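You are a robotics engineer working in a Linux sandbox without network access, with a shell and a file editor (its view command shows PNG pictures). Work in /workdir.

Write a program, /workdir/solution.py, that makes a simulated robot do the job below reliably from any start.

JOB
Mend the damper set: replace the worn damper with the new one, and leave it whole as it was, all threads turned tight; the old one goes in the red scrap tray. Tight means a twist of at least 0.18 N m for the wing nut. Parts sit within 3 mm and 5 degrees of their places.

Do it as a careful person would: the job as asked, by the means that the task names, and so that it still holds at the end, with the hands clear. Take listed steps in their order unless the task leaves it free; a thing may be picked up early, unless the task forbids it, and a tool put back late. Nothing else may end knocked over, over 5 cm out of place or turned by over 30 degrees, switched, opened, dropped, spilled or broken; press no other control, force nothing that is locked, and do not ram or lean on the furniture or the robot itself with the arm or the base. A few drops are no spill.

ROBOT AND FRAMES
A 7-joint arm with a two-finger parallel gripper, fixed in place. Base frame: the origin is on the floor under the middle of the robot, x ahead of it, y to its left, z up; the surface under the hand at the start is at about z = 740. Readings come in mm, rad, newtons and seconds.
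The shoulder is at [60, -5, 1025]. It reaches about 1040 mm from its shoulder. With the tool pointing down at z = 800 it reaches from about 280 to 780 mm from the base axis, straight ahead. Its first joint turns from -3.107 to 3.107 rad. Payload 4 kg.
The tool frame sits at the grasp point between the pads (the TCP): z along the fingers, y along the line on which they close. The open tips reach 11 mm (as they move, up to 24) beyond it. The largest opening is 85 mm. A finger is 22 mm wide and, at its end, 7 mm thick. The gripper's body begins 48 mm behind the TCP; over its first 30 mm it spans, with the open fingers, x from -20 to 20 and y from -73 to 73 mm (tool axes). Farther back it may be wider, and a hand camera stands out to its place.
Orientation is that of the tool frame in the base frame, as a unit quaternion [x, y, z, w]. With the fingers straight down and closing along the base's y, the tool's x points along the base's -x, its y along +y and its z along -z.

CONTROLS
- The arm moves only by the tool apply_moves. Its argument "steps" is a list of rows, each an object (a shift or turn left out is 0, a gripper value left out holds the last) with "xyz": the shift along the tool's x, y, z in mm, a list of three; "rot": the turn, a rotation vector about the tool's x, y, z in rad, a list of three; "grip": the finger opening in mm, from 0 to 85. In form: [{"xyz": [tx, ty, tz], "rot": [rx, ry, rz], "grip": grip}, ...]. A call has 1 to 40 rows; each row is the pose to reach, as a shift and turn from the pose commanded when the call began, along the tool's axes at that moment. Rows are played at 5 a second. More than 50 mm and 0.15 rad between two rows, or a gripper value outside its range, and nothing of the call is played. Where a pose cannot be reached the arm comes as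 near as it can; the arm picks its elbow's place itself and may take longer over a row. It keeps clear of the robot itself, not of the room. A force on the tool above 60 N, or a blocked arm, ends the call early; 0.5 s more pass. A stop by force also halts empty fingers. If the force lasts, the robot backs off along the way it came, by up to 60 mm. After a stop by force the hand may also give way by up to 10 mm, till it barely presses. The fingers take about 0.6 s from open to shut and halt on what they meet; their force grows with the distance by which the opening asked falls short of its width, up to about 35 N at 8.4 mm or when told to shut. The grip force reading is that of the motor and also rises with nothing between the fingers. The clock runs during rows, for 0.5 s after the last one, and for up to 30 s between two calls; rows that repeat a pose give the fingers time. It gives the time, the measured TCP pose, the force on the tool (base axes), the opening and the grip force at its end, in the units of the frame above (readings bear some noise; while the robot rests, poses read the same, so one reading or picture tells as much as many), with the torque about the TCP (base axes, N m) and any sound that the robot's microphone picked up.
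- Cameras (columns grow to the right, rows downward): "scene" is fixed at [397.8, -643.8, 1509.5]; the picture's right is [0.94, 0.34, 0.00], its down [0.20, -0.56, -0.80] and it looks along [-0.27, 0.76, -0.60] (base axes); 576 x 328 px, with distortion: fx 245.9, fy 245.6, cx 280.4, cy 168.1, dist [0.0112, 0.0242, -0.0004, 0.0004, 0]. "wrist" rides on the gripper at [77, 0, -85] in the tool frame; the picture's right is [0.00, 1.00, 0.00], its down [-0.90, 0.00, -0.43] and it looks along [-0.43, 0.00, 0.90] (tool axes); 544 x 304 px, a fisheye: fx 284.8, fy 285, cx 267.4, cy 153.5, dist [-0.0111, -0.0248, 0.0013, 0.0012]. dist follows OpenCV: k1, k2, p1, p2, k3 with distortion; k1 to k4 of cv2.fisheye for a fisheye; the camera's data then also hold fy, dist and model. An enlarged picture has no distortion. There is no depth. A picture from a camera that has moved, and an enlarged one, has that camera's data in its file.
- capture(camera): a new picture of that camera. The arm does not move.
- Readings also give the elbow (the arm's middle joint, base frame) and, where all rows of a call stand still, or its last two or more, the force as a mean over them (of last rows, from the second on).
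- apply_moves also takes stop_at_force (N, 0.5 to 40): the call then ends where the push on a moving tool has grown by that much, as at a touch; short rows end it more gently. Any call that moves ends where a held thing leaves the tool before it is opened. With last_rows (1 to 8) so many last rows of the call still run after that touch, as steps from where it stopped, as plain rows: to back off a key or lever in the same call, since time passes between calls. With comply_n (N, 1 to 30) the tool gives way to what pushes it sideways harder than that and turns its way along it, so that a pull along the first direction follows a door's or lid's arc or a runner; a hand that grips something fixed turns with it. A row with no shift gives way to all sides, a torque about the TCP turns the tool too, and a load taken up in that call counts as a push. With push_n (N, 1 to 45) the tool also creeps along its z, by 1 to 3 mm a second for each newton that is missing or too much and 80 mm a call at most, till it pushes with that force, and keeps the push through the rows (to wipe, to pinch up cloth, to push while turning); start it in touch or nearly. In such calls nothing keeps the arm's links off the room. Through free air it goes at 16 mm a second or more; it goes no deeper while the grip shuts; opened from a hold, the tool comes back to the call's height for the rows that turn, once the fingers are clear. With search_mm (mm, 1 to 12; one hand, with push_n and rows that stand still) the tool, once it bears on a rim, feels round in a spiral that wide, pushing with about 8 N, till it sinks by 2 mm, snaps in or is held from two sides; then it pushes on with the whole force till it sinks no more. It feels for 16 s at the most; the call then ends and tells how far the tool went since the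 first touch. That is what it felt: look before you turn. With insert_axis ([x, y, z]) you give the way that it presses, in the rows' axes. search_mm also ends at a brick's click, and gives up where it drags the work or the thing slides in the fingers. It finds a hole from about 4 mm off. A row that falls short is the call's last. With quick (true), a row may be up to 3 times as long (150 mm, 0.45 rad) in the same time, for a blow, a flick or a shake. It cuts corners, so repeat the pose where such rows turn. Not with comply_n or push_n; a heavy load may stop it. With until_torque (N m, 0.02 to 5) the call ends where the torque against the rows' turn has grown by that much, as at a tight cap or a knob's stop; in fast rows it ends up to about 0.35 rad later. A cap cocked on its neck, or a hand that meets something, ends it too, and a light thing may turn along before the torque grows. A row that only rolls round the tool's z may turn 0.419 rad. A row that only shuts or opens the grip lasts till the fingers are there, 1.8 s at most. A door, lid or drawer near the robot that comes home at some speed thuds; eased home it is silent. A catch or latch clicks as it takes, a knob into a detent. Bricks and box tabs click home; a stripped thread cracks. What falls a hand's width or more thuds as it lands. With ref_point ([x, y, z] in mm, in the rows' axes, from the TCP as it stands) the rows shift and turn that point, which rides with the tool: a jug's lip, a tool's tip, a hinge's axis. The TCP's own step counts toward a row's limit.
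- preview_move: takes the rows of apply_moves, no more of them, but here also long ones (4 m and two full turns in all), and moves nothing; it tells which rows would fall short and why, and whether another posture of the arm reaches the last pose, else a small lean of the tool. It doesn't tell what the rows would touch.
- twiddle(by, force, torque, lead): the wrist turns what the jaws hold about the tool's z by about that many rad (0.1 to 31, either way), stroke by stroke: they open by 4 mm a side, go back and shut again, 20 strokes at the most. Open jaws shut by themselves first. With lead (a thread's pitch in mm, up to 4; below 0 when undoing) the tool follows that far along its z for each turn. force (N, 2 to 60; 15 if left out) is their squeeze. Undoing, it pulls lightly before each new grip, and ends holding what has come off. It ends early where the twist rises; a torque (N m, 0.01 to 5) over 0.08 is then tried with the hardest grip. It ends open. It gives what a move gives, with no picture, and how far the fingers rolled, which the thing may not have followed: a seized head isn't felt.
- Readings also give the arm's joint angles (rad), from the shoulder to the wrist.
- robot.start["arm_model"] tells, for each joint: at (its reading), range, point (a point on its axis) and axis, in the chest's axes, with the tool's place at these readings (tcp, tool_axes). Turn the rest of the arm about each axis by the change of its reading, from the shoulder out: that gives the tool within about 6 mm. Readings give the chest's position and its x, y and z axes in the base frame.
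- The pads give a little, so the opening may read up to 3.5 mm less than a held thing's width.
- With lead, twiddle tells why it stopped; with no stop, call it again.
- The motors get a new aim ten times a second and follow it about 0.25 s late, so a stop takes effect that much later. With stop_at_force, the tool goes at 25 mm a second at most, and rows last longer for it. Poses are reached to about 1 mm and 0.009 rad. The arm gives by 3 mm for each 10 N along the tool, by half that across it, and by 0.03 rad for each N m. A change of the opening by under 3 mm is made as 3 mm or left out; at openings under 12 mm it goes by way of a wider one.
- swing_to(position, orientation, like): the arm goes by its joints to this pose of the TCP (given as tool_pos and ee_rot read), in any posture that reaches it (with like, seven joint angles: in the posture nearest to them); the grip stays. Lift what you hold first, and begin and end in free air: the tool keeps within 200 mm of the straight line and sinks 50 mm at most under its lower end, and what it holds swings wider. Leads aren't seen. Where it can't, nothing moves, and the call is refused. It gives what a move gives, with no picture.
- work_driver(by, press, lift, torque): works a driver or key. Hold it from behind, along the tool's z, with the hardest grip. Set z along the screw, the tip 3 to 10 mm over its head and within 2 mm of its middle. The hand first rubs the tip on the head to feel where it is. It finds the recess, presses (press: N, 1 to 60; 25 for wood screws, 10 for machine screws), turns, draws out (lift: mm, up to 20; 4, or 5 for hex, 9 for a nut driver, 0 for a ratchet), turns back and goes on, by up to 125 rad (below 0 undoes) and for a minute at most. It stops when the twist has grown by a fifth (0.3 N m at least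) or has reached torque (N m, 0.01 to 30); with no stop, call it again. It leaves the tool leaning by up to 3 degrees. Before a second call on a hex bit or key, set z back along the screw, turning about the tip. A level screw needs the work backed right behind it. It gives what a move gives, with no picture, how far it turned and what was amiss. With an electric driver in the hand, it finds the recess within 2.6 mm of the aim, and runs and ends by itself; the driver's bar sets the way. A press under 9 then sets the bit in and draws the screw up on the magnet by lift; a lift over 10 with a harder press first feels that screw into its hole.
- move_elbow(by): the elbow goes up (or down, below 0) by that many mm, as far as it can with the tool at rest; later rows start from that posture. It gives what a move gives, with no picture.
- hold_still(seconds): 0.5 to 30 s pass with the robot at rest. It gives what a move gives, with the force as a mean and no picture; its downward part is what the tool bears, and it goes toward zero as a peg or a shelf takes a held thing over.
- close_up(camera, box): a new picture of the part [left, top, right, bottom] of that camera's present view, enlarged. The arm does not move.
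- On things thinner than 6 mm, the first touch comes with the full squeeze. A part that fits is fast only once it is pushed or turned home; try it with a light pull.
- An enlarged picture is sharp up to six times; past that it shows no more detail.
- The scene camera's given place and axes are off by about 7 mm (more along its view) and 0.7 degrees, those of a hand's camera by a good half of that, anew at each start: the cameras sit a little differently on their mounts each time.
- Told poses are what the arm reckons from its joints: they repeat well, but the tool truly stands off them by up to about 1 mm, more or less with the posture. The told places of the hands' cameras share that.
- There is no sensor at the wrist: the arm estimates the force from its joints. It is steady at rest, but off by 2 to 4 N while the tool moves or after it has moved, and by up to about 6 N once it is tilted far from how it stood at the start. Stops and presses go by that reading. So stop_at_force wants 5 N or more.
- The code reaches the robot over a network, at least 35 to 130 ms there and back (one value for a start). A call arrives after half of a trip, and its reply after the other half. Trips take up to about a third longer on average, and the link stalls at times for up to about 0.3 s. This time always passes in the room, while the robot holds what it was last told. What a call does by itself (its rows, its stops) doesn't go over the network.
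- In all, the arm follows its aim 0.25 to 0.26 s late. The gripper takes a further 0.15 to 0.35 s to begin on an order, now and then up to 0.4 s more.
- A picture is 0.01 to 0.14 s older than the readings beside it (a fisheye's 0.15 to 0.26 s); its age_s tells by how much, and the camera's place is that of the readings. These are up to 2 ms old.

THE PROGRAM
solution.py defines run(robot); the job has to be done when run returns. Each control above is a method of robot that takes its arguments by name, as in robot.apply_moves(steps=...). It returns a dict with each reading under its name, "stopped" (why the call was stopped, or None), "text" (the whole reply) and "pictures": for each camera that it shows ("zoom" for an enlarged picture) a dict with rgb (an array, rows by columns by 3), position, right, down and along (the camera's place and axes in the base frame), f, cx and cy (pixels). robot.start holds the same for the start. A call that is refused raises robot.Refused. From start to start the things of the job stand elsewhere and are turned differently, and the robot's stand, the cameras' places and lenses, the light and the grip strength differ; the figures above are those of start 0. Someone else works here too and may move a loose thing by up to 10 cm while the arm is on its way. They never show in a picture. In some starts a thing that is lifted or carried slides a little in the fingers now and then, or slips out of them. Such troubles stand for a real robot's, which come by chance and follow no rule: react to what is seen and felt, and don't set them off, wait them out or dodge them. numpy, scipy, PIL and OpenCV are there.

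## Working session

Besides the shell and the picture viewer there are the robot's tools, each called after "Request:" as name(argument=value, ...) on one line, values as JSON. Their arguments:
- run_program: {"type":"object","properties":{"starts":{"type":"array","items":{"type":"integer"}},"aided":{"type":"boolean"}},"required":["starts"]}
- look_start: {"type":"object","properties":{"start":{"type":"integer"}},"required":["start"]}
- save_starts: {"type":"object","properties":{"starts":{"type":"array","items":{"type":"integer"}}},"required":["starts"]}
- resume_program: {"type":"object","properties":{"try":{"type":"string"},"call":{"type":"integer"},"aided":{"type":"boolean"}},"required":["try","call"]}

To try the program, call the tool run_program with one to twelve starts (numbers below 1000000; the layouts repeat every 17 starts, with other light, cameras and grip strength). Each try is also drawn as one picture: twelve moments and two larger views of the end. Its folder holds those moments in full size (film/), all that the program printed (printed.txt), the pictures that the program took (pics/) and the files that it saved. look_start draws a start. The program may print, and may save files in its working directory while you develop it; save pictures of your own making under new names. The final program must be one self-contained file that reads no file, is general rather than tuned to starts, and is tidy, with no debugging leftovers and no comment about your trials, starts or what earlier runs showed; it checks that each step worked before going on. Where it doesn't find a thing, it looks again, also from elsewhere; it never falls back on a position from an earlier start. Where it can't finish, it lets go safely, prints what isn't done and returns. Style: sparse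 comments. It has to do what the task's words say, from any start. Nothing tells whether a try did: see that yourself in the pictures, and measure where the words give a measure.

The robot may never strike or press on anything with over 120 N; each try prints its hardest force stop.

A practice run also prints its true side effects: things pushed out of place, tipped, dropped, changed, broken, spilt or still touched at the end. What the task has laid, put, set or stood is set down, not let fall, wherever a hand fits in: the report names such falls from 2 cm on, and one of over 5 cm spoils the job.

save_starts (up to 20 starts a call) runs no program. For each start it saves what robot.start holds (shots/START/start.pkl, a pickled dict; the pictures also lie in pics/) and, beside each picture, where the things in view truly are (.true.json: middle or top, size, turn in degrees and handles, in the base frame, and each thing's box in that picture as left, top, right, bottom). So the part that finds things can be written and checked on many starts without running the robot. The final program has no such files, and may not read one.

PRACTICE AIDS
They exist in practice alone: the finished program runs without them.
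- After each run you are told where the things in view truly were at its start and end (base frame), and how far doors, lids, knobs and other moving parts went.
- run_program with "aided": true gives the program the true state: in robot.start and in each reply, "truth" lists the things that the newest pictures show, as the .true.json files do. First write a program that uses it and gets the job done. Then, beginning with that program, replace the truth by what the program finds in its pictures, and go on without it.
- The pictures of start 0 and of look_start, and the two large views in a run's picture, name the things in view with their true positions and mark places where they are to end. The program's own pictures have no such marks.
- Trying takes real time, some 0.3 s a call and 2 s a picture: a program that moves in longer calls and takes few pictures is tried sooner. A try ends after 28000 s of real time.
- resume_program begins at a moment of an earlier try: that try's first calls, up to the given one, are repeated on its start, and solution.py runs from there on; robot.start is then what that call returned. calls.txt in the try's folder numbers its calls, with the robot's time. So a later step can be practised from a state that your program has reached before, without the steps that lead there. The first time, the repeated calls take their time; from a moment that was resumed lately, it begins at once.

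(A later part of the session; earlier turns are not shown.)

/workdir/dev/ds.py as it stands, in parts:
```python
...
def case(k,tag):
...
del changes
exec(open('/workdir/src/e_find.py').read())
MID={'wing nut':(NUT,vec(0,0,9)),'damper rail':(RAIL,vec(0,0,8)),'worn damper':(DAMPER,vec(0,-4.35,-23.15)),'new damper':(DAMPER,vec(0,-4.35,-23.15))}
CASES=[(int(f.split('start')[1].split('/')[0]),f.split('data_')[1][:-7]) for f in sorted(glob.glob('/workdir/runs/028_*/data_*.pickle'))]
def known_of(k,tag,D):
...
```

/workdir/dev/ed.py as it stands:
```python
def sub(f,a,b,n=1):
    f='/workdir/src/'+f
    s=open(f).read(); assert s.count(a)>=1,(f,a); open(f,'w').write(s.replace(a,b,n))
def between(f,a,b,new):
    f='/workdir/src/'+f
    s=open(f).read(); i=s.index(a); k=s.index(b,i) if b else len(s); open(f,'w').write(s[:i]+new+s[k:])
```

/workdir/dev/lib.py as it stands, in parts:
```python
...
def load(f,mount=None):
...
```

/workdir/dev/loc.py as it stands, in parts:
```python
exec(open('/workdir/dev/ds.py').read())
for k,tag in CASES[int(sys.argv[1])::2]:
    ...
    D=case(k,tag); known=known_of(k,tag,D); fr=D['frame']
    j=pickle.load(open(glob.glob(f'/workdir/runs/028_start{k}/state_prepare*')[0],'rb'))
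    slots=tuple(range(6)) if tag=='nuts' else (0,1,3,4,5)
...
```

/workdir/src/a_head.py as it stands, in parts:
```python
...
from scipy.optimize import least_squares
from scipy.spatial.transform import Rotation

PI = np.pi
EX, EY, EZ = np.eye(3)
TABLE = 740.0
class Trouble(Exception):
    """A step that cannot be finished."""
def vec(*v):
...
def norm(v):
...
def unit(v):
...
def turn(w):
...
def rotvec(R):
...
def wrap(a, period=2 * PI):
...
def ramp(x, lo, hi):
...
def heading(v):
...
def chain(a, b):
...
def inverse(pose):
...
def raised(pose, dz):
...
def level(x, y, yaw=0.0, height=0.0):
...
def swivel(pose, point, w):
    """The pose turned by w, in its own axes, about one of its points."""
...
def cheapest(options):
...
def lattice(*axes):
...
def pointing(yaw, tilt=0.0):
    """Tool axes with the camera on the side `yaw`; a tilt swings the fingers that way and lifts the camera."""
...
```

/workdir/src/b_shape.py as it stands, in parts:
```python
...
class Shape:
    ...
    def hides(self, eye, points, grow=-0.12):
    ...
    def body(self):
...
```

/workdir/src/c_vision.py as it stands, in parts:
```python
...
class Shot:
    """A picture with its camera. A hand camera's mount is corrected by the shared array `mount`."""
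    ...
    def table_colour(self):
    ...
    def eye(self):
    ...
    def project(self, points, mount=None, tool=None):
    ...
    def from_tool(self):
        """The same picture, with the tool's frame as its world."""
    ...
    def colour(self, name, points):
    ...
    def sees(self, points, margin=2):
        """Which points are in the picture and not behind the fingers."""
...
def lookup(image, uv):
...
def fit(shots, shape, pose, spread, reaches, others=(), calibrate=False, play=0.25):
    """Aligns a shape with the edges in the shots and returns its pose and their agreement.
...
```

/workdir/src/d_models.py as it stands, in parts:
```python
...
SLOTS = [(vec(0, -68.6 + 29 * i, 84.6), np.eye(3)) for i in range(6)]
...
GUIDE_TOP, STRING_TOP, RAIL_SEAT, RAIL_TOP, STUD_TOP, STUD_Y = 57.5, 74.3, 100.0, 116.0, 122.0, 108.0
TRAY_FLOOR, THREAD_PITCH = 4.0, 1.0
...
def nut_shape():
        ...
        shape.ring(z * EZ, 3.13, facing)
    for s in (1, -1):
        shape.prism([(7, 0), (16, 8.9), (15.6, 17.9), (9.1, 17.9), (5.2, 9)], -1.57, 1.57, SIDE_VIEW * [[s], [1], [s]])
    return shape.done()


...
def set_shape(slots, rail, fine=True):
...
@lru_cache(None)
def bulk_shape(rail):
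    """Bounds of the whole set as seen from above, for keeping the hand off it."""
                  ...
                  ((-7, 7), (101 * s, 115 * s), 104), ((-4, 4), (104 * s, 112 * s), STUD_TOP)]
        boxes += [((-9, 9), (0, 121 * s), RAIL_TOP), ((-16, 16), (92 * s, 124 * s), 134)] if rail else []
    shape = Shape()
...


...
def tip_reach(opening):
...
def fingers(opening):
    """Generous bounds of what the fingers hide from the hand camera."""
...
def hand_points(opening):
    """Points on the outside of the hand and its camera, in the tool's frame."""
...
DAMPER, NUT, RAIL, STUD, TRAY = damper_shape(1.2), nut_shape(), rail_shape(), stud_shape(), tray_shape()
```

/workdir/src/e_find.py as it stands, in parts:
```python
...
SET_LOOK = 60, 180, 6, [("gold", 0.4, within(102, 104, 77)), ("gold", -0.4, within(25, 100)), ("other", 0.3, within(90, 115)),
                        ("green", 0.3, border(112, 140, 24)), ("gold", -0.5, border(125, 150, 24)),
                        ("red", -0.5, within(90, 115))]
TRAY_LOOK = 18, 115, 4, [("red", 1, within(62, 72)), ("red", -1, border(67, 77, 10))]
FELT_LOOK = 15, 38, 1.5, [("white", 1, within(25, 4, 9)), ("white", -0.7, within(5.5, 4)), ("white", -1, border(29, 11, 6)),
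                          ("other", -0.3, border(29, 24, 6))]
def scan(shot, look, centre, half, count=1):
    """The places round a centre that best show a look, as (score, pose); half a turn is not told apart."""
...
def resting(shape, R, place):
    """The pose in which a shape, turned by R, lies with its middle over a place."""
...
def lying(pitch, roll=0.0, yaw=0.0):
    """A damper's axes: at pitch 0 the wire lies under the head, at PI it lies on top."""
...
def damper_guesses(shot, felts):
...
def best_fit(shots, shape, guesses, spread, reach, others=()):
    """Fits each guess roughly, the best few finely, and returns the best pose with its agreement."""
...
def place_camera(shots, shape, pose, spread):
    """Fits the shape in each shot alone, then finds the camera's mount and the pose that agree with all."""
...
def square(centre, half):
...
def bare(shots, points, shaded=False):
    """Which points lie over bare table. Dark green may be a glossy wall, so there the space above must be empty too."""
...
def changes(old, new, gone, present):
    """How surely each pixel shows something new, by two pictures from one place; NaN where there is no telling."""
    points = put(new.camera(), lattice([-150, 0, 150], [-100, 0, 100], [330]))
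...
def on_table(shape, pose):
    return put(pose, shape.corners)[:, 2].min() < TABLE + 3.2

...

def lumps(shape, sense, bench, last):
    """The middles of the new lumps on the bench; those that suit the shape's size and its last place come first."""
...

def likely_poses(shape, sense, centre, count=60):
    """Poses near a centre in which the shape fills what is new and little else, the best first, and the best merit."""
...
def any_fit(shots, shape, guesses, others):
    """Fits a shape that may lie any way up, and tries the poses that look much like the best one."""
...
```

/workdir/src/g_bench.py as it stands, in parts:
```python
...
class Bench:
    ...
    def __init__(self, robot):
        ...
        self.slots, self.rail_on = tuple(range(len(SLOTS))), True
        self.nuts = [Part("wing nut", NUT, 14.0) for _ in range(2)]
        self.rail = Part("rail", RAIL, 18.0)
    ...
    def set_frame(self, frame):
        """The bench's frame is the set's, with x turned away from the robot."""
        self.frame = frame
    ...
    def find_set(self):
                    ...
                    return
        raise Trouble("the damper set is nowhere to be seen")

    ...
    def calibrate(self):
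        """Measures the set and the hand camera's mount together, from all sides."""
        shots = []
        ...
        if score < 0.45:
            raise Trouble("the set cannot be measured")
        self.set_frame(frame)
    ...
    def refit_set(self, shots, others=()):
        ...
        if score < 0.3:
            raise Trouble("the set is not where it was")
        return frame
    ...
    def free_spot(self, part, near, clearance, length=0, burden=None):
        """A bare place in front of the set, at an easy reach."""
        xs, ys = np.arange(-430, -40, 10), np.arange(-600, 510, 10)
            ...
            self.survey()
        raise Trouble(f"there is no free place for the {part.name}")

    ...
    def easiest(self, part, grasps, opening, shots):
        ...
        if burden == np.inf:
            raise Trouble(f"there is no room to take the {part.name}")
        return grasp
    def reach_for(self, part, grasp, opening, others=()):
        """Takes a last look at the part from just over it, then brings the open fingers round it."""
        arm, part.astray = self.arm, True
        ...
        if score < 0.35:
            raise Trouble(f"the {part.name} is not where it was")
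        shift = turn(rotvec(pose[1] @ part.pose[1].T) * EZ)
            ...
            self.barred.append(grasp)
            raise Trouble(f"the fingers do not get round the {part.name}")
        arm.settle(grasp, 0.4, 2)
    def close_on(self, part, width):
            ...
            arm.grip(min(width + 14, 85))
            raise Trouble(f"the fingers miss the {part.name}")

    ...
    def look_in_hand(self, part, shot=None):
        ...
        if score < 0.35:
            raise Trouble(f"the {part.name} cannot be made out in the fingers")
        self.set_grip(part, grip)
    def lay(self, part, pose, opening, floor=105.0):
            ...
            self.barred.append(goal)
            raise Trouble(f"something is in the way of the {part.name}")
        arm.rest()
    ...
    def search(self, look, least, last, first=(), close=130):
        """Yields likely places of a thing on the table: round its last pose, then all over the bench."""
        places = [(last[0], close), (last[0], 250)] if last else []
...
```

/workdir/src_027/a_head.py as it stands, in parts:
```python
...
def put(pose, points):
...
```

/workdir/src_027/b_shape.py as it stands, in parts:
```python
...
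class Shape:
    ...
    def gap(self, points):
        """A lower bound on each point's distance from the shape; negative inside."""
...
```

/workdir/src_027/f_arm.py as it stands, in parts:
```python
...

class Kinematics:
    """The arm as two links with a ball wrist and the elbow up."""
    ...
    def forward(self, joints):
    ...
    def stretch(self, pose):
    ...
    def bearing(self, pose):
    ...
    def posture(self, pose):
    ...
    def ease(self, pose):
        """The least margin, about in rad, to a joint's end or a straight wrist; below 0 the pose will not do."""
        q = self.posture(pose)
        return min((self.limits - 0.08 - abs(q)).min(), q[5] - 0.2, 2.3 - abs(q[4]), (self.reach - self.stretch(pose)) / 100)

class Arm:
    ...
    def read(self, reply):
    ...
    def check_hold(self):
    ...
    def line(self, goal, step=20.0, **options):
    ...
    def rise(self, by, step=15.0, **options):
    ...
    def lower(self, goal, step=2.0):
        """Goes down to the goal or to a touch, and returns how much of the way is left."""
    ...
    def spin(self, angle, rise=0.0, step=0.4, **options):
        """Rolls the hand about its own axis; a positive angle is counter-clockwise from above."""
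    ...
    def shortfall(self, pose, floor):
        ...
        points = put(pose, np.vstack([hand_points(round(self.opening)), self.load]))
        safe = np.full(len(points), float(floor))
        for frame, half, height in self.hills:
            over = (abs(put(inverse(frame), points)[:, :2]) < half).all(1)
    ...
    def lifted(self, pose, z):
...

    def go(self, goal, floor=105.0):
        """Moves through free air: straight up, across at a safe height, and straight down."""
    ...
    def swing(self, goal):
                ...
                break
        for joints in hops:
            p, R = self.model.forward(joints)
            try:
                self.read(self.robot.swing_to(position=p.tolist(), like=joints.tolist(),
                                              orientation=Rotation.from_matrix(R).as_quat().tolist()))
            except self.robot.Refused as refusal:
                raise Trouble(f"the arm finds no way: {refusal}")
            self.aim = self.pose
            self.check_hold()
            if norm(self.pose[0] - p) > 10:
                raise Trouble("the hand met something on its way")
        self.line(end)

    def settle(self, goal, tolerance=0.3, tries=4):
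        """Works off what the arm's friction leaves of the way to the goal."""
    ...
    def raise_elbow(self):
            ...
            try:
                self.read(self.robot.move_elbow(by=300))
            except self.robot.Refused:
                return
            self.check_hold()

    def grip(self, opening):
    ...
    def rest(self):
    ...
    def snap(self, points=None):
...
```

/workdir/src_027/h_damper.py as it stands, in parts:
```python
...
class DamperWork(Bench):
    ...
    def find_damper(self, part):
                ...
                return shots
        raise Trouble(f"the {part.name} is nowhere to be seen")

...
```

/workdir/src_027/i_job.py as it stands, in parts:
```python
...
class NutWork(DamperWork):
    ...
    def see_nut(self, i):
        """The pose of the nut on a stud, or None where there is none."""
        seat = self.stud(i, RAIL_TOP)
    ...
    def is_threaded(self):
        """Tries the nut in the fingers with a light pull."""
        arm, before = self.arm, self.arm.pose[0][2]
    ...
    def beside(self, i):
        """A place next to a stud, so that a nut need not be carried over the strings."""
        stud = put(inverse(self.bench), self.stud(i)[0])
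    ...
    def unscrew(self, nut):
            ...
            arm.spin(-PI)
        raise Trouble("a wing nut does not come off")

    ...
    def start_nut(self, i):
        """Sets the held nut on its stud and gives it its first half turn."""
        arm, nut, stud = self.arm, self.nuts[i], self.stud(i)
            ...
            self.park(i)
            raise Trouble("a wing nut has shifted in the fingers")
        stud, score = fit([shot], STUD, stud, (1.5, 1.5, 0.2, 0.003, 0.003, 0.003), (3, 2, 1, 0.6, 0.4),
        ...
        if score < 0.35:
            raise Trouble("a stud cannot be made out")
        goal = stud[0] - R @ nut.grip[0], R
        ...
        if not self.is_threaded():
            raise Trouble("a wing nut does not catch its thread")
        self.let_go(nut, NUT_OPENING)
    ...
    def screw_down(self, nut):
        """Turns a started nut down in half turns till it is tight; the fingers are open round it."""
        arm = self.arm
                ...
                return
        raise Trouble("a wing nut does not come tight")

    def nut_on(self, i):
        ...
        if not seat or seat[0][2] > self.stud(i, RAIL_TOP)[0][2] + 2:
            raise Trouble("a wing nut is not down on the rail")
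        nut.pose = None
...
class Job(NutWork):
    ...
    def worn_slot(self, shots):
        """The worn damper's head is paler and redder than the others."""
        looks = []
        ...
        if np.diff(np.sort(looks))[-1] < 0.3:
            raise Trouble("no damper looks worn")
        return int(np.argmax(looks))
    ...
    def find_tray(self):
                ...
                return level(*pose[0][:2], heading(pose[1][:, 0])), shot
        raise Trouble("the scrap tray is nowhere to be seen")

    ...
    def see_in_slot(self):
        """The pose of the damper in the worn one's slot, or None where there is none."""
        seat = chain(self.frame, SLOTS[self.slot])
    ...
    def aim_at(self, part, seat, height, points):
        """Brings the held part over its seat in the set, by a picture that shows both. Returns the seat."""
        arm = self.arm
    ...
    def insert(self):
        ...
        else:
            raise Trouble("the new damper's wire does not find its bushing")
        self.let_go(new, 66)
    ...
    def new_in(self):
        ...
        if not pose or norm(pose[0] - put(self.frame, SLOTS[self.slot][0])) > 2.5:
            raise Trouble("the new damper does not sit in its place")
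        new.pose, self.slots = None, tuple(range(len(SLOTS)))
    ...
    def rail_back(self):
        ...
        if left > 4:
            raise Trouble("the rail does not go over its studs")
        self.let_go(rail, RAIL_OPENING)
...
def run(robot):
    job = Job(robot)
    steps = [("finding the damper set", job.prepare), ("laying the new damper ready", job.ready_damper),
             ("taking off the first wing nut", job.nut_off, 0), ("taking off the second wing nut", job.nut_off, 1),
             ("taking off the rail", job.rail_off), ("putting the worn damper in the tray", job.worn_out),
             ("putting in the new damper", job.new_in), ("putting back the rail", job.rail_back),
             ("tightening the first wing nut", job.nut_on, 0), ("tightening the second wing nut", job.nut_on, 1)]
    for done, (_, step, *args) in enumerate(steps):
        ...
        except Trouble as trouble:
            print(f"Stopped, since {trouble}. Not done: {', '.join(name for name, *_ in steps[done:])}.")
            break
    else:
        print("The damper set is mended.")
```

```bash
cd /workdir && python3 - <<'E'
import sys; sys.path.insert(0,'dev')
from ed import *
between('e_find.py','def lumps(','def likely_poses(','''def lumps(shape, sense, bench, last, count=5):
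    """Places on the bench where most is new within the shape's size; those near its last place are favoured."""
    axes = np.arange(-400, 220, 4.0), np.arange(-480, 480, 4.0), np.arange(3, 140, 4.0)
    cells = put(bench, lattice(*axes))
    volume = np.concatenate([sense(part) for part in np.array_split(cells, 6)]).reshape([len(axis) for axis in axes])
    mass = ndimage.gaussian_filter(ramp(volume, 0.45, 0.85), shape.body.std(0).max() / 6, mode="constant").ravel()
    mass *= 0.5 ** (norm((cells - last)[:, :2]) / 150)
    for _ in range(count):
        yield (middle := cells[mass.argmax()])
        mass[norm((cells - middle)[:, :2]) < 0.6 * shape.radius + 12] = 0


''')
E
cat > dev/loc2.py <<'E'
exec(open('/workdir/dev/ds.py').read())
def found(k,p):
    return MID[p['name']][0],pickle.load(open(f"/tmp/loc_{k}_{p['shots'][0]:03d}.pickle",'rb'))[1]
for k,tag in CASES[int(sys.argv[1])::2]:
    if len(sys.argv)>2 and tag not in sys.argv[2:]: continue
    D=case(k,tag); known=known_of(k,tag,D); fr=D['frame']
    j=pickle.load(open(glob.glob(f'/workdir/runs/028_start{k}/state_prepare*')[0],'rb'))
    slots=tuple(range(6)) if tag=='nuts' else (0,1,3,4,5)
    loose=[]
    for t in ('nuts','dampers','rail'):
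        try: loose+=[(q['shots'][0],found(k,q)) for q in pickle.load(open(f'/workdir/runs/028_start{k}/data_{t}.pickle','rb'))['parts']]
        except Exception: pass
        if t==tag: break
    blocker=(set_shape(slots,tag=='nuts',False),fr)
    for p in D['parts']:
        no=int(os.path.basename(p['shots'][0].name)[:3])
        present=[t for n,t in loose if n!=no]+([known[-1]] if tag=='dampers' else [])
        views=[(n,changes(o,n,known,present)) for o,n in zip(D['before'],D['now'])]
        sense=partial(presence,views,blocker)
        shape=MID[p['name']][0]; t0=time.time()
        L=list(lumps(shape,sense,j['bench'],p['last'][0])); t2=time.time()
        C=[likely_poses(shape,sense,l) for l in L]; t1=time.time()
        print(k,p['name'],[(round(norm(l-p['truth']['centre'])),round(float(m),2),round(norm(put(G[0],MID[p['name']][1])-p['truth']['centre']))) for l,(G,m) in zip(L,C)],f'{t2-t0:.0f} {t1-t2:.0f}s',flush=True)
E
ls /tmp/loc_* | wc -l; (OMP_NUM_THREADS=1 timeout 570 python3 dev/loc2.py 0 dampers rail > /tmp/l0.txt 2>&1 &  OMP_NUM_THREADS=1 timeout 570 python3 dev/loc2.py 1 dampers rail > /tmp/l1.txt 2>&1; wait); cat /tmp/l0.txt /tmp/l1.txt
```

```text
42
0 worn damper [(26, 0.7, 18), (139, 0.44, 149), (177, 0.43, 150), (349, 0.52, 354), (25, 0.67, 19)] 3 31s
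0 new damper [(24, 0.67, 6), (67, 0.53, 48), (195, 0.52, 201), (102, 0.44, 106), (75, 0.32, 74)] 4 44s
0 damper rail [(31, 0.57, 3), (103, 0.54, 31), (77, 0.59, 3), (91, 0.54, 33), (102, 0.48, 34)] 5 33s
11 worn damper [(18, 0.62, 23), (155, 0.47, 160), (109, 0.41, 127), (33, 0.61, 36), (274, 0.37, 259)] 3 30s
11 new damper [(24, 0.67, 3), (162, 0.62, 184), (58, 0.56, 27), (88, 0.42, 85), (117, 0.37, 95)] 4 45s
11 damper rail [(28, 0.41, 6), (101, 0.39, 26), (81, 0.4, 8), (94, 0.39, 35), (107, 0.37, 75)] 4 30s
13 worn damper [(10, 0.7, 23), (55, 0.58, 27), (154, 0.47, 157), (194, 0.46, 155), (54, 0.7, 25)] 4 34s
13 new damper [(24, 0.64, 2), (73, 0.52, 42), (104, 0.39, 82), (108, 0.47, 102), (75, 0.42, 48)] 3 47s
13 damper rail [(20, 0.66, 5), (85, 0.63, 11), (94, 0.56, 20), (92, 0.65, 6), (102, 0.53, 13)] 4 29s
2 worn damper [(24, 0.6, 3), (89, 0.4, 112), (159, 0.44, 149), (62, 0.41, 33), (181, 0.51, 180)] 3 37s
2 new damper [(24, 0.63, 4), (100, 0.59, 117), (75, 0.48, 42), (285, 0.51, 288), (66, 0.42, 51)] 3 48s
2 damper rail [(30, 0.68, 2), (121, 0.43, 11), (122, 0.45, 2), (78, 0.69, 3), (94, 0.63, 17)] 4 32s
6 worn damper [(22, 0.72, 17), (285, 0.48, 292), (274, 0.44, 278), (340, 0.42, 331), (317, 0.43, 314)] 3 28s
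6 new damper [(18, 0.75, 15), (105, 0.72, 106), (209, 0.46, 214), (100, 0.64, 121), (30, 0.67, 19)] 3 37s
1 worn damper [(41, 0.57, 24), (27, 0.58, 47), (71, 0.46, 48), (59, 0.56, 57), (108, 0.32, 84)] 3 50s
1 new damper [(29, 0.57, 16), (77, 0.55, 48), (85, 0.38, 62), (65, 0.57, 40), (34, 0.55, 46)] 3 47s
1 damper rail [(45, 0.52, 5), (48, 0.53, 2), (127, 0.39, 76), (127, 0.39, 86), (76, 0.53, 5)] 5 33s
12 worn damper [(19, 0.62, 19), (225, 0.44, 243), (162, 0.52, 181), (53, 0.62, 20), (404, 0.36, 386)] 3 20s
12 new damper [(330, 0.62, 337), (52, 0.39, 68), (104, 0.44, 96), (73, 0.35, 61), (22, 0.35, 58)] 3 23s
12 damper rail [(23, 0.58, 2), (87, 0.56, 9), (93, 0.55, 12), (92, 0.51, 7), (91, 0.52, 19)] 5 31s
3 worn damper [(18, 0.63, 38), (144, 0.43, 165), (96, 0.38, 119), (258, 0.38, 249), (212, 0.38, 247)] 3 32s
3 new damper [(115, 0.63, 106), (60, 0.41, 63), (147, 0.38, 133), (40, 0.38, 59), (30, 0.37, 61)] 3 33s
3 damper rail [(17, 0.57, 2), (95, 0.51, 20), (82, 0.56, 5), (85, 0.54, 6), (173, 0.38, 122)] 5 32s
```

```bash
cd /workdir && git init -q . 2>/dev/null; cp -r src src_mid && rm src/g_bench.py src/h_damper.py src/i_job.py && rm -rf .git && cat > src/g_parts.py <<'E'
# ---------------------------------------------------------------- the loose parts

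PLAY = 12.0  # how much wider than a part the fingers open
NUT_GRIP = 26.0
ASKEW = lattice([-6, 0, 6], [-0.14, 0, 0.14], [-0.22, -0.11, 0, 0.11, 0.22])


def pinch_grasp(pose, point, axis, width, approach, depth, askew=(0, 0, 0)):
    """The tool pose, clear of the table, that pinches a part; askew is a shift, a lean and a turn of the fingers."""
    R = pose[1] @ np.array([np.cross(axis, approach), axis, approach]).T @ turn(vec(askew[1], 0, askew[2]))
    grasp = put(pose, point) + R @ vec(askew[0], 0, depth - tip_reach(width)), R
    hand = np.vstack([hand_points(round(width)), hand_points(round(width + PLAY))])
    return raised(grasp, max(0, TABLE + 1.4 - put(grasp, hand[hand[:, 2] > 0])[:, 2].min()))


def end_grasp(pose, angle, flip=-1, depth=9):
    """Takes a damper by its ends; at angle 0 from over its head, below 0 from the wire's side."""
    return pinch_grasp(pose, np.zeros(3), flip * EX, 54, vec(0, -np.sin(angle), -np.cos(angle)), depth)


def nut_grasp(pose, flip=0.0):
    """Takes a nut by its hub, with the pads along its wings."""
    return pose[0] + NUT_GRIP * EZ, pointing(heading(pose[1][:, 0]) + flip)


def rail_grasp(pose, side=1):
    """Takes the rail off its middle, so that the camera has one of the holes in view."""
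    return put(pose, vec(0, 38 * side, 26)), pointing(heading(side * pose[1][:, 1]))


class Part:
    """A loose part. Each kind lists its pinches as (cost, point, closing axis, width), the ways up in which it can be
    laid down as (cost, axes), and its stages: the ways up in which it then lies, each with the grasp that follows."""

    angles, depths, leans, overlap = np.arange(-1.12, 1.13, 0.07), (9, 5), (0,), 1.5
    near, clearance, length, headings, stages = vec(-190, 0, 0), 50, 0, 32, ()

    def __init__(self):
        self.pose = None   # where it was last seen or left
        self.grip = None   # its pose in the tool's frame while it is held
        self.spot = None   # the free place chosen for it
        self.astray = False

    def on_pads(self, grasp, point, axis, width):
        x, _, z = put(chain(inverse(grasp), self.pose), point + np.outer([width / 2, -width / 2], axis)).T
        return grasp[1][2, 2] < -0.42 and abs(x.mean()) < 9.5 and z.max() < tip_reach(width) - self.overlap

    def lets_in(self, grasp, opening):
        """Whether the open fingers come down round the part without touching it."""
        points = put(chain(inverse(grasp), self.pose), self.shape.points)
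        return all(fingers(round(opening)).gap(points - dz * grasp[1][2]).min() > 0.5 for dz in (0, 8, 16))

    def grasps(self, askews):
        """The ways to pinch the part as it lies, as (cost, grasp, width); it is cheap to bring it nearer to its use."""
        up = self.pose[1][2]
        for cost, point, axis, width in self.pinches:
            down = unit(axis * (axis @ up) - up)
            for angle, flip, depth in lattice(self.angles, [1, -1], self.depths) if abs(axis @ up) < 0.7 else ():
                for askew in askews:
                    grasp = pinch_grasp(self.pose, point, flip * axis, width, turn(angle * axis) @ down, depth, askew)
                    if self.on_pads(grasp, point, axis, width):
                        grip = chain(inverse(grasp), self.pose)
                        effort = grasp[1][2, 2] + 0.05 * put(grip, point)[2] + norm(askew * [0.04, 2, 2])
                        yield cost + effort + self.ways_up(grip, width, 3)[0][0], grasp, width

    def ways_up(self, grip, width, drop):
        """The rests that the hand allows, the best first, as (cost, axes, how high the part hangs when the hand is down)."""
        as_held = pointing(0) @ grip[1]
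        rests = self.rests + [(8, turn((PI / 2 - heading(as_held[:, 1])) * EZ) @ as_held)]
        ups = np.array([axes[2] for _, axes in rests]).T
        local = np.vstack([hand_points(round(width)), hand_points(round(width) + 8)])
        hand = put(inverse(grip), local) @ ups - 0.045 * (tip_reach(width) - local[:, 2:])
        hangs = ((self.shape.corners @ ups).min(0) - hand.min(0)).clip(0)
        costs = [cost for cost, _ in rests] + 0.2 * hangs + grip[1][2] @ ups
        return [(costs[i], rests[i][1], hangs[i]) for i in np.argsort(costs) if hangs[i] < drop or i == len(self.rests)]

    def orient(self, pose, shots):
        return pose


class Damper(Part):
    name, shape, width, opening = "worn damper", DAMPER, 54.0, 66.0
    pinches = [(0, np.zeros(3), EX, 54.0), *((1.5, vec(x, 0, -2.75), EZ, 27.5) for x in (-12, 0, 12)),
               *((1.5, vec(x, 0, 2), EY, 11.8) for x in (-17, 17))]
    rests = [(cost, lying(pitch)) for cost, pitch in ((0, 0), (0, 0.71), (0, PI), (0.3, 0.35), (0.5, 2.8), (0.5, 3.5), (0.8, 3.65))]


class NewDamper(Damper):
    """It has to lie with its wire on top before it can be taken from over its head."""

    name, near, clearance = "new damper", vec(-230, -100, 0), 90
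    rests = [(cost, lying(pitch)) for cost, pitch in ((0, PI), (0.2, 2.8), (0.4, 2.5), (0.5, 3.5), (0.8, 3.65), (3, 0.71), (5, 0))]
    stages = (lying(0.71), partial(end_grasp, angle=PI, flip=1)), (lying(PI), partial(end_grasp, angle=-0.55))

    def ready_grasps(self):
        grasps = (end_grasp(self.pose, angle, -1, depth) for angle, depth in lattice(np.arange(-0.5, -0.75, -0.05), self.depths))
        return [grasp for grasp in grasps if self.on_pads(grasp, *self.pinches[0][1:])]


class Nut(Part):
    name, shape, width, opening = "wing nut", NUT, 14.0, 44.0
    leans, overlap = (0, -0.17, 0.17, -0.34, 0.34), -0.5
    pinches = [(0, 13.4 * EZ, EX, 31.6), (0.3, 5 * EZ, EY, 14.0), *((1, vec(x, 0, 13.4), EY, 3.1) for x in (-19, 19))]
    rests = [(0, np.eye(3)), *((3 * tilt, turn(tilt * vec(np.cos(a), np.sin(a), 0)))
                               for tilt, a in lattice([0.25, 0.5], np.arange(8) * PI / 4)),
             *((4, turn(tilt * EX)) for tilt in (-2.12, 2.12)),
             *((5.5, turn(tilt * EX) @ turn(roll * EZ)) for tilt, roll in lattice([-PI / 2, PI / 2], [-0.34, 0.34]))]
    stages = (np.eye(3), nut_grasp),

    def ready_grasps(self):
        return [nut_grasp(self.pose, flip) for flip in (0, PI) if self.pose[1][2, 2] > 0.99]


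class Rail(Part):
    """It is rolled a face at a time, by a grasp that leans one way and is laid down leaning the other."""

    name, shape, width, opening, side = "rail", RAIL, 18.0, 40.0, 1
    angles, depths, leans, overlap, length, headings = np.arange(-0.45, 0.5, 0.15), (5, -1), (0, -0.3, 0.3), -4.5, 240, 2
    pinches = [(abs(abs(y) - 38) / 50, vec(0, y, 8), axis, width)
               for y in (-70, -38, 0, 38, 70) for axis, width in ((EX, 17.8), (EZ, 16.0))]
    rests = [(1.5 * roll + (roll > 0.7) + (roll > 2.2), turn(way * roll * EY))
             for roll, way in lattice([0, 0.3, 0.4, 0.5, 0.6, PI / 2, 1.8, 1.9, 2.0, 2.08, 2.16, PI], [-1, 1])]
    stages = (np.eye(3), rail_grasp),

    def ready_grasps(self):
        return [rail_grasp(self.pose, side) for side in (self.side, -self.side) if self.pose[1][2, 2] > 0.99]

    def orient(self, pose, shots):
        """Its edges look the same upside down and end for end; the felt and its last pose tell which it is."""
        points = np.vstack([lattice([-5, 0, 5], np.arange(-80, 81, 8), [0]), lattice([-8, 8], np.arange(-80, 81, 8), [1.5])])

        def felt(guess):
            seen = [(shot, put(guess, points[~RAIL.hides(put(inverse(guess), shot.eye), points)])) for shot in shots]
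            return sum((shot.colour("felt", spots[shot.sees(spots)]) - 0.3).sum() for shot, spots in seen)

        pose = max(pose, swivel(pose, 10.05 * EZ, PI * EY), key=felt)
        return swivel(pose, 0 * EZ, PI * EZ) if pose[1][:, 1] @ self.pose[1][:, 1] < 0 else pose


E
cat > src/h_bench.py <<'E'
# ---------------------------------------------------------------- the bench

RASH = 50.0  # the burden of a pose in which the hand may meet something that has not been made out
PLAN = np.arange(-600, 300, 5), np.arange(-650, 600, 5)


class Bench:
    """Knows where the set and the loose parts are, and where there is room."""

    def __init__(self, robot):
        self.arm = Arm(robot)
        self.slots, self.rail_on = tuple(range(len(SLOTS))), True
        self.nuts, self.rail, self.new, self.worn = [Nut(), Nut()], Rail(), NewDamper(), Damper()
        self.holding, self.tray = None, None
        self.reserved, self.barred = np.zeros((0, 3)), []
        self.marks, self.trodden = [], KDTree(np.zeros((1, 2)))

    @property
    def model(self):
        return set_shape(self.slots, self.rail_on), self.frame

    @property
    def bulk(self):
        return bulk_shape(self.rail_on, tuple(nut.pose is None for nut in self.nuts)), self.frame

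    def others(self, part):
        """The other loose parts whose places are known."""
        return [(other.shape, other.pose) for other in (*self.nuts, self.rail, self.new, self.worn)
                if other.pose and not other.astray and other not in (part, self.holding)]

    def note(self, part, pose):
        """Keeps where a part lies, and every place where one has lain."""
        part.pose, part.astray = pose, False
        self.marks.append((part.shape, pose))
        self.trodden = KDTree(np.vstack([put(pose, shape.body[:200])[:, :2] for shape, pose in self.marks]))

    def set_frame(self, frame):
        """The bench's frame is the set's, with x turned away from the robot."""
        self.frame = frame
        away = (frame[0] - self.arm.model.shoulder) @ frame[1][:, 0] > 0
        self.ahead = heading(frame[1][:, 0]) + (0 if away else PI)
        self.bench = level(*frame[0][:2], self.ahead)
        self.arm.hills = [(frame, (125, 155), 148)]

    def view(self, target, distance, side=0.0, tilt=0.42):
        """Points the camera at the target, with empty fingers opened out of its sight."""
        arm = self.arm
        if not self.holding and arm.opening < 80:
            arm.rise(max(arm.shortfall(arm.aim, 70), 0))
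            arm.grip(85)
        arm.view(target, distance, self.ahead + side, tilt)

    def look_round(self, point, half, distance, more=()):
        """Enlarged pictures of a place from its two sides, and from more if asked."""
        facing = heading(self.arm.pose[1][:, 0]) - self.ahead
        first, last = sorted((PI / 2, -PI / 2), key=lambda side: abs(wrap(side - facing)))
        shots = []
        for side in (first, *more, last):
            self.view(point, distance, side, 0.05)
            shots.append(self.arm.snap(square(point, half)))
        return shots

    def search(self, look, least, last, first=()):
        """Yields likely places of a thing on the table: round its last pose, then all over the bench."""
        places = [(last[0], 130), (last[0], 250)] if last else []
        spots = (*first, (-20, -210), (-230, -200), (-230, 50), (-20, 230), (-230, 280), (-230, -450), (130, 0))
        for place, half in places + [(put(self.bench, vec(x, y, 0)), 200) for x, y in dict.fromkeys(spots)]:
            place = vec(*place[:2], TABLE)
            self.view(place, 130 + half)
            shot = self.arm.snap(square(place, half) if half < 140 else None)
            yield from (pose for score, pose in scan(shot, look, place, 1.3 * half, 3) if score > least)

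    def hints(self, shot):
        _, tray = scan(shot, TRAY_LOOK, np.zeros(2), 900)[0]
        places = [(score + 0.2 * (150 < norm(pose[0] - tray[0]) < 420), pose)
                  for score, pose in scan(shot, SET_LOOK, np.zeros(2), 800, 3) if norm(pose[0][:2]) > 400]
        return [pose for score, pose in sorted(places, key=lambda place: -place[0]) if score > 0.55]

    def first_shots(self):
        arm, pictures = self.arm, self.arm.robot.start["pictures"]
        wrist = arm.snap()
        arm.table, spot = wrist.table, arm.pose[0]
        yield Shot(pictures["scene"])
        yield wrist
        for twist in (0, 1.2, -1.2, 2.2, -2.2):
            arm.go((vec(*spot[:2], TABLE + 380), pointing(heading(spot) + twist, 0.8 if twist else 0.5)))
            yield arm.snap()

    def find_set(self):
        for shot in self.first_shots():
            for hint in self.hints(shot):
                if self.spot_set(hint):
                    return
        raise Trouble("the damper set is nowhere to be seen")

    def spot_set(self, hint):
        self.set_frame(hint)
        self.view(put(self.bench, -30 * EX), 440)
        whole = self.arm.snap()
        self.arm.table = whole.table = whole.table_colour()
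        _, place = scan(whole, SET_LOOK, hint[0], 200)[0]
        guess = level(*place[0][:2], heading(place[1][:, 0]))
        shots = [self.arm.snap(square(guess[0] + 40 * EZ, 160))]
        spread = vec(15, 15, 4, 0.01, 0.01, 0.1)
        guess, _ = fit(shots, set_shape((), self.rail_on, False), guess, spread, (16, 12, 8, 5, 3))
        frame, score = max((fit(shots, self.model[0], (guess[0], turn(flip * EZ) @ guess[1]), spread / 3, (3, 2, 1.5, 1))
                            for flip in (0, PI)), key=lambda result: result[1])
        if score > 0.35:
            self.set_frame(level(*frame[0][:2], heading(frame[1][:, 0])))
        return score > 0.35

    def calibrate(self):
        """Measures the set and the hand camera's mount together, from all sides."""
        shots = []
        for pose in ((270, 0, 0.1), (240, -PI / 2, 0.7), (260, -PI / 2, -0.15), (240, PI / 2, -0.1), (240, PI / 2, 0.6)):
            self.view(put(self.frame, 70 * EZ), *pose)
            shots.append(self.arm.snap(put(self.frame, lattice([-105, 105], [-130, 130], [70]))))
        frame, spread = self.frame, (8, 8, 0.6, 0.002, 0.002, 0.03)
        for _ in range(2):
            frame = level(*frame[0][:2], heading(frame[1][:, 0]))
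            frame = place_camera(shots, set_shape(self.slots, self.rail_on, False), frame, spread)
            frame, score = fit(shots, self.model[0], frame, spread, (3, 2, 1.5, 1, 0.7, 0.5), calibrate=True)
        if score < 0.45:
            raise Trouble("the set cannot be measured")
        self.set_frame(frame)
        return shots

    def find_tray(self):
        for place in self.search(TRAY_LOOK, 0.6, None, [(-20, 230)]):
            self.view(place[0], 330)
            shot = self.arm.snap()
            score, pose = scan(shot, TRAY_LOOK, place[0], 40)[0]
            if score > 0.7:
                self.tray = level(*pose[0][:2], heading(pose[1][:, 0]))
                return shot
        raise Trouble("the scrap tray is nowhere to be seen")

    def survey(self):
        """Pictures of the whole bench, always from the same places."""
        shots = []
        for x, y, z, *pose in ((0, 60, 40, 290, PI / 2, 0.3), (0, 0, 40, 290, 0, 0.1), (0, -60, 40, 290, -PI / 2, 0.3),
                               (-20, -190, 0, 330), (-190, -380, 0, 440), (-190, -60, 0, 440), (-190, 250, 0, 440),
                               (-20, 190, 0, 330)):
            self.view(put(self.bench, vec(x, y, z)), *pose)
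            shots.append(self.arm.snap())
        return shots

    def draw_plan(self, shots):
        """Maps where the table is bare, and where its front edge runs."""
        local = lattice(*PLAN, [0])
        free = bare(shots, put(self.bench, local))
        self.plan = np.pad(free.reshape(len(PLAN[0]), -1), 1)
        self.front = np.percentile(local[free & (local[:, 0] < 0) & (abs(local[:, 1]) < 200), 0], 3)

    def bare_on_plan(self, points):
        cells = (put(inverse(self.bench), points)[:, :2] - [PLAN[0][0], PLAN[1][0]]) / 5 + 1.5
        return self.plan[tuple(np.int32(cells.clip(0, np.array(self.plan.shape) - 1)).T)]

    def clear(self, shots, points):
        """Which points have nothing unknown under them, by these shots or, where they do not show it, by the plan."""
        feet, planned = points * [1, 1, 0] + TABLE * EZ, self.bare_on_plan(points)
        shaded = planned | (self.bulk[0].gap(put(inverse(self.frame), feet)) < 28)
        seen = np.any([shot.sees(feet, 6) for shot in shots], 0)
        return bare(shots, points, shaded) | planned & ~seen | (self.trodden.query(points[:, :2])[0] < 8)

    def burden(self, part, pose, opening, shots=()):
        """0 for an easy pose, more where the arm is cramped or tall things may be near, infinite where there is no room."""
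        ease, wrist = self.arm.model.ease(pose), put(inverse(self.bench), self.arm.model.wrist(pose))
        local = hand_points(round(opening))
        points, margin = put(pose, local), 0.8 + 0.045 * (tip_reach(opening) - local[:, 2])
        height = points[:, 2] - TABLE
        if ease < 0.03 or (height < margin - 1).any() or abs(wrist[1] + 100) > 570 or wrist[0] > 160:
            return np.inf
        if any(norm(p - pose[0]) < 15 and norm(rotvec(R @ pose[1].T)) < 0.3 for p, R in self.barred):
            return np.inf
        if any((shape.gap(put(inverse(frame), points)) < margin + 6).any() for shape, frame in self.others(part)):
            return np.inf
        unknown = (height < 110) & (put(inverse(self.bench), points)[:, 0] > self.front)
        for shape, frame in [self.bulk] + [(TRAY, self.tray)] * bool(self.tray):
            inner = put(inverse(frame), points)
            if (shape.gap(inner) < margin).any():
                return np.inf
            unknown &= shape.gap(inner * [1, 1, 0] + EZ) > 8
        unknown[unknown] = ~self.clear(shots, points[unknown])
        return RASH * (height[unknown] < 58).any() + unknown.sum() / 30 + 3 * max(0.35 - ease, 0)

    def yaws(self, part):
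        return self.ahead + np.arange(part.headings) * 2 * PI / part.headings

    def next_burden(self, part, stage, yaw, spot):
        """The burden of taking a part again that has come to lie like this."""
        axes, grasp = stage
        return min(self.burden(part, raised(grasp(resting(part.shape, turn(yaw * EZ) @ axes, spot)), 2), part.opening), 3)

    def spot_burden(self, part, spot):
        burdens = [np.array([self.next_burden(part, stage, yaw, spot) for yaw in self.yaws(part)]) for stage in part.stages]
        return sum((row + 0.15 * np.roll(row, len(row) // 2)).min() for row in burdens)

    def free_spot(self, part):
        """A bare place in front of the set, at an easy reach."""
        xs, ys = np.arange(-430, -40, 10), np.arange(-600, 510, 10)
        local = lattice(xs, ys, [0])
        cells = put(self.bench, local)
        radius = norm((cells - self.arm.model.shoulder)[:, :2])
        awkward = norm(local - part.near) / 4 + abs(radius - radius.clip(420, 590)) + 1e3 * (abs(local[:, 1] + 90) > 420)
        taken = np.vstack([self.reserved] + [put(pose, shape.body[:100]) for shape, pose in self.others(part)])
        untaken = norm(cells[:, None, :2] - taken[:, :2]).min(1, initial=99) > 10
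        for _ in range(4):
            free = np.uint8(self.bare_on_plan(cells) & untaken).reshape(len(xs), -1)
            room = 10 * cv2.distanceTransform(np.pad(free, 1), cv2.DIST_L2, 5)[1:-1, 1:-1]
            cost = awkward + 5 * (part.clearance - cv2.erode(room, np.ones((1, part.length // 10 + 1))).ravel()).clip(0)
            shortlist = [i for i in np.argsort(cost) if not (local[i] % 30).any()][:30]
            spot = cells[min(shortlist, key=lambda i: cost[i] + 200 * self.spot_burden(part, cells[i]))]
            if self.looks_bare(part, spot):
                return spot
            self.draw_plan(self.survey())
            untaken &= norm(cells - spot) > 20
        raise Trouble(f"there is no free place for the {part.name}")

    def looks_bare(self, part, spot):
        """Whether nothing but the part itself shows round a spot."""
        self.view(spot, 330)
        shot, half = self.arm.snap(), 40 + part.length / 2
        patch = spot + lattice(np.arange(-40, 41, 8), np.arange(-half, half + 1, 8), [0]) @ self.bench[1].T
        back = inverse(chain(self.arm.pose, part.grip) if part.grip else part.pose)
        patch = patch[~part.shape.hides(put(back, shot.eye), put(back, patch), 3 if part.grip else 12) & shot.sees(patch)]
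        return bare([shot], patch, self.bare_on_plan(patch)).sum() >= 0.97 * len(patch)


E
cat > src/i_hands.py <<'E'
# ---------------------------------------------------------------- taking and laying down

class Handling(Bench):
    """Finds the loose parts, picks them up, turns them over and lays them down."""

    def inspect(self, part, pose, more=()):
        radius = part.shape.radius
        return self.look_round(put(pose, part.shape.middle), 25 + 0.9 * radius, 165 + radius, more)

    def glance(self, part):
        shots = self.inspect(part, part.pose)
        pose, score = best_fit(shots, part.shape, [part.pose], (3, 3, 1, 0.02, 0.02, 0.1), 5, [self.model])
        return (pose, shots) if score > 0.55 else None

    def spy_felts(self, part):
        """Finds the new damper on the table by its white felts."""
        for place in self.search(FELT_LOOK, 0.52, part.pose):
            shots = self.look_round(place[0], 62, 230)
            score, felts, shot = max(((*scan(shot, FELT_LOOK, place[0], 25)[0], shot) for shot in shots), key=lambda seen: seen[0])
            if score > 0.35:
                pose, score = best_fit(shots, DAMPER, damper_guesses(shot, felts), (4, 4, 3, 0.15, 0.15, 0.15), 5, [self.bulk])
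                if score > 0.45:
                    self.view(felts[0], 260)
                    return pose, shots + [self.arm.snap()]
        return None

    def locate(self, part):
        """Finds a part that may lie anywhere and any way up, by what has changed since the bench was first seen."""
        gone = self.marks + [(RAIL, raised(self.frame, RAIL_SEAT))] * (not self.rail_on)
        shots, last = self.survey(), put(part.pose or self.frame, part.shape.middle)
        views = [(new, changes(old, new, gone, self.others(part))) for old, new in zip(self.before, shots)]
        blocker = set_shape(self.slots, self.rail_on, False), self.frame
        sense = partial(presence, views, blocker)
        with suppress(Trouble):
            self.find_tray()
        for centre in (*lumps(part.shape, sense, self.bench, last), last):
            guesses, merit = likely_poses(part.shape, sense, centre)
            if merit > 0.3:
                close = self.inspect(part, guesses[0], [0])
                pose, score = any_fit(close, part.shape, guesses, [blocker, *self.others(part)])
                if score > 0.53:
                    return pose, close + shots
        return None

    def find(self, part):
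        """Looks for a part where it was left and all over the bench. Returns pictures of its surroundings."""
        ways = [self.spy_felts if part is self.new else self.glance, self.locate]
        for way in ways[::-1] if part.astray else ways:
            found = way(part)
            if found:
                self.note(part, part.orient(*found))
                return found[1]
        raise Trouble(f"the {part.name} is nowhere to be seen")

    def reach_for(self, part, grasp, opening):
        """Takes a last look at the part from just over it, then brings the open fingers round it."""
        arm = self.arm
        arm.grip(opening)
        arm.go(arm.lifted(grasp, grasp[0][2] + 25))
        shot = arm.snap(put(part.pose, part.shape.corners))
        others = [(set_shape(self.slots, False), self.frame)] if part.shape is DAMPER else []
        pose, score = fit([shot], part.shape, part.pose, (2, 2, 0.3, 0.01, 0.01, 0.06), (4, 2.5, 1.5, 1, 0.6), others)
        if score < 0.35:
            raise Trouble(f"the {part.name} is not where it was")
        shift = turn(rotvec(pose[1] @ part.pose[1].T) * EZ)
        grasp = (grasp[0] - part.pose[0]) @ shift.T + vec(*pose[0][:2], part.pose[0][2]), shift @ grasp[1]
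        part.pose = pose
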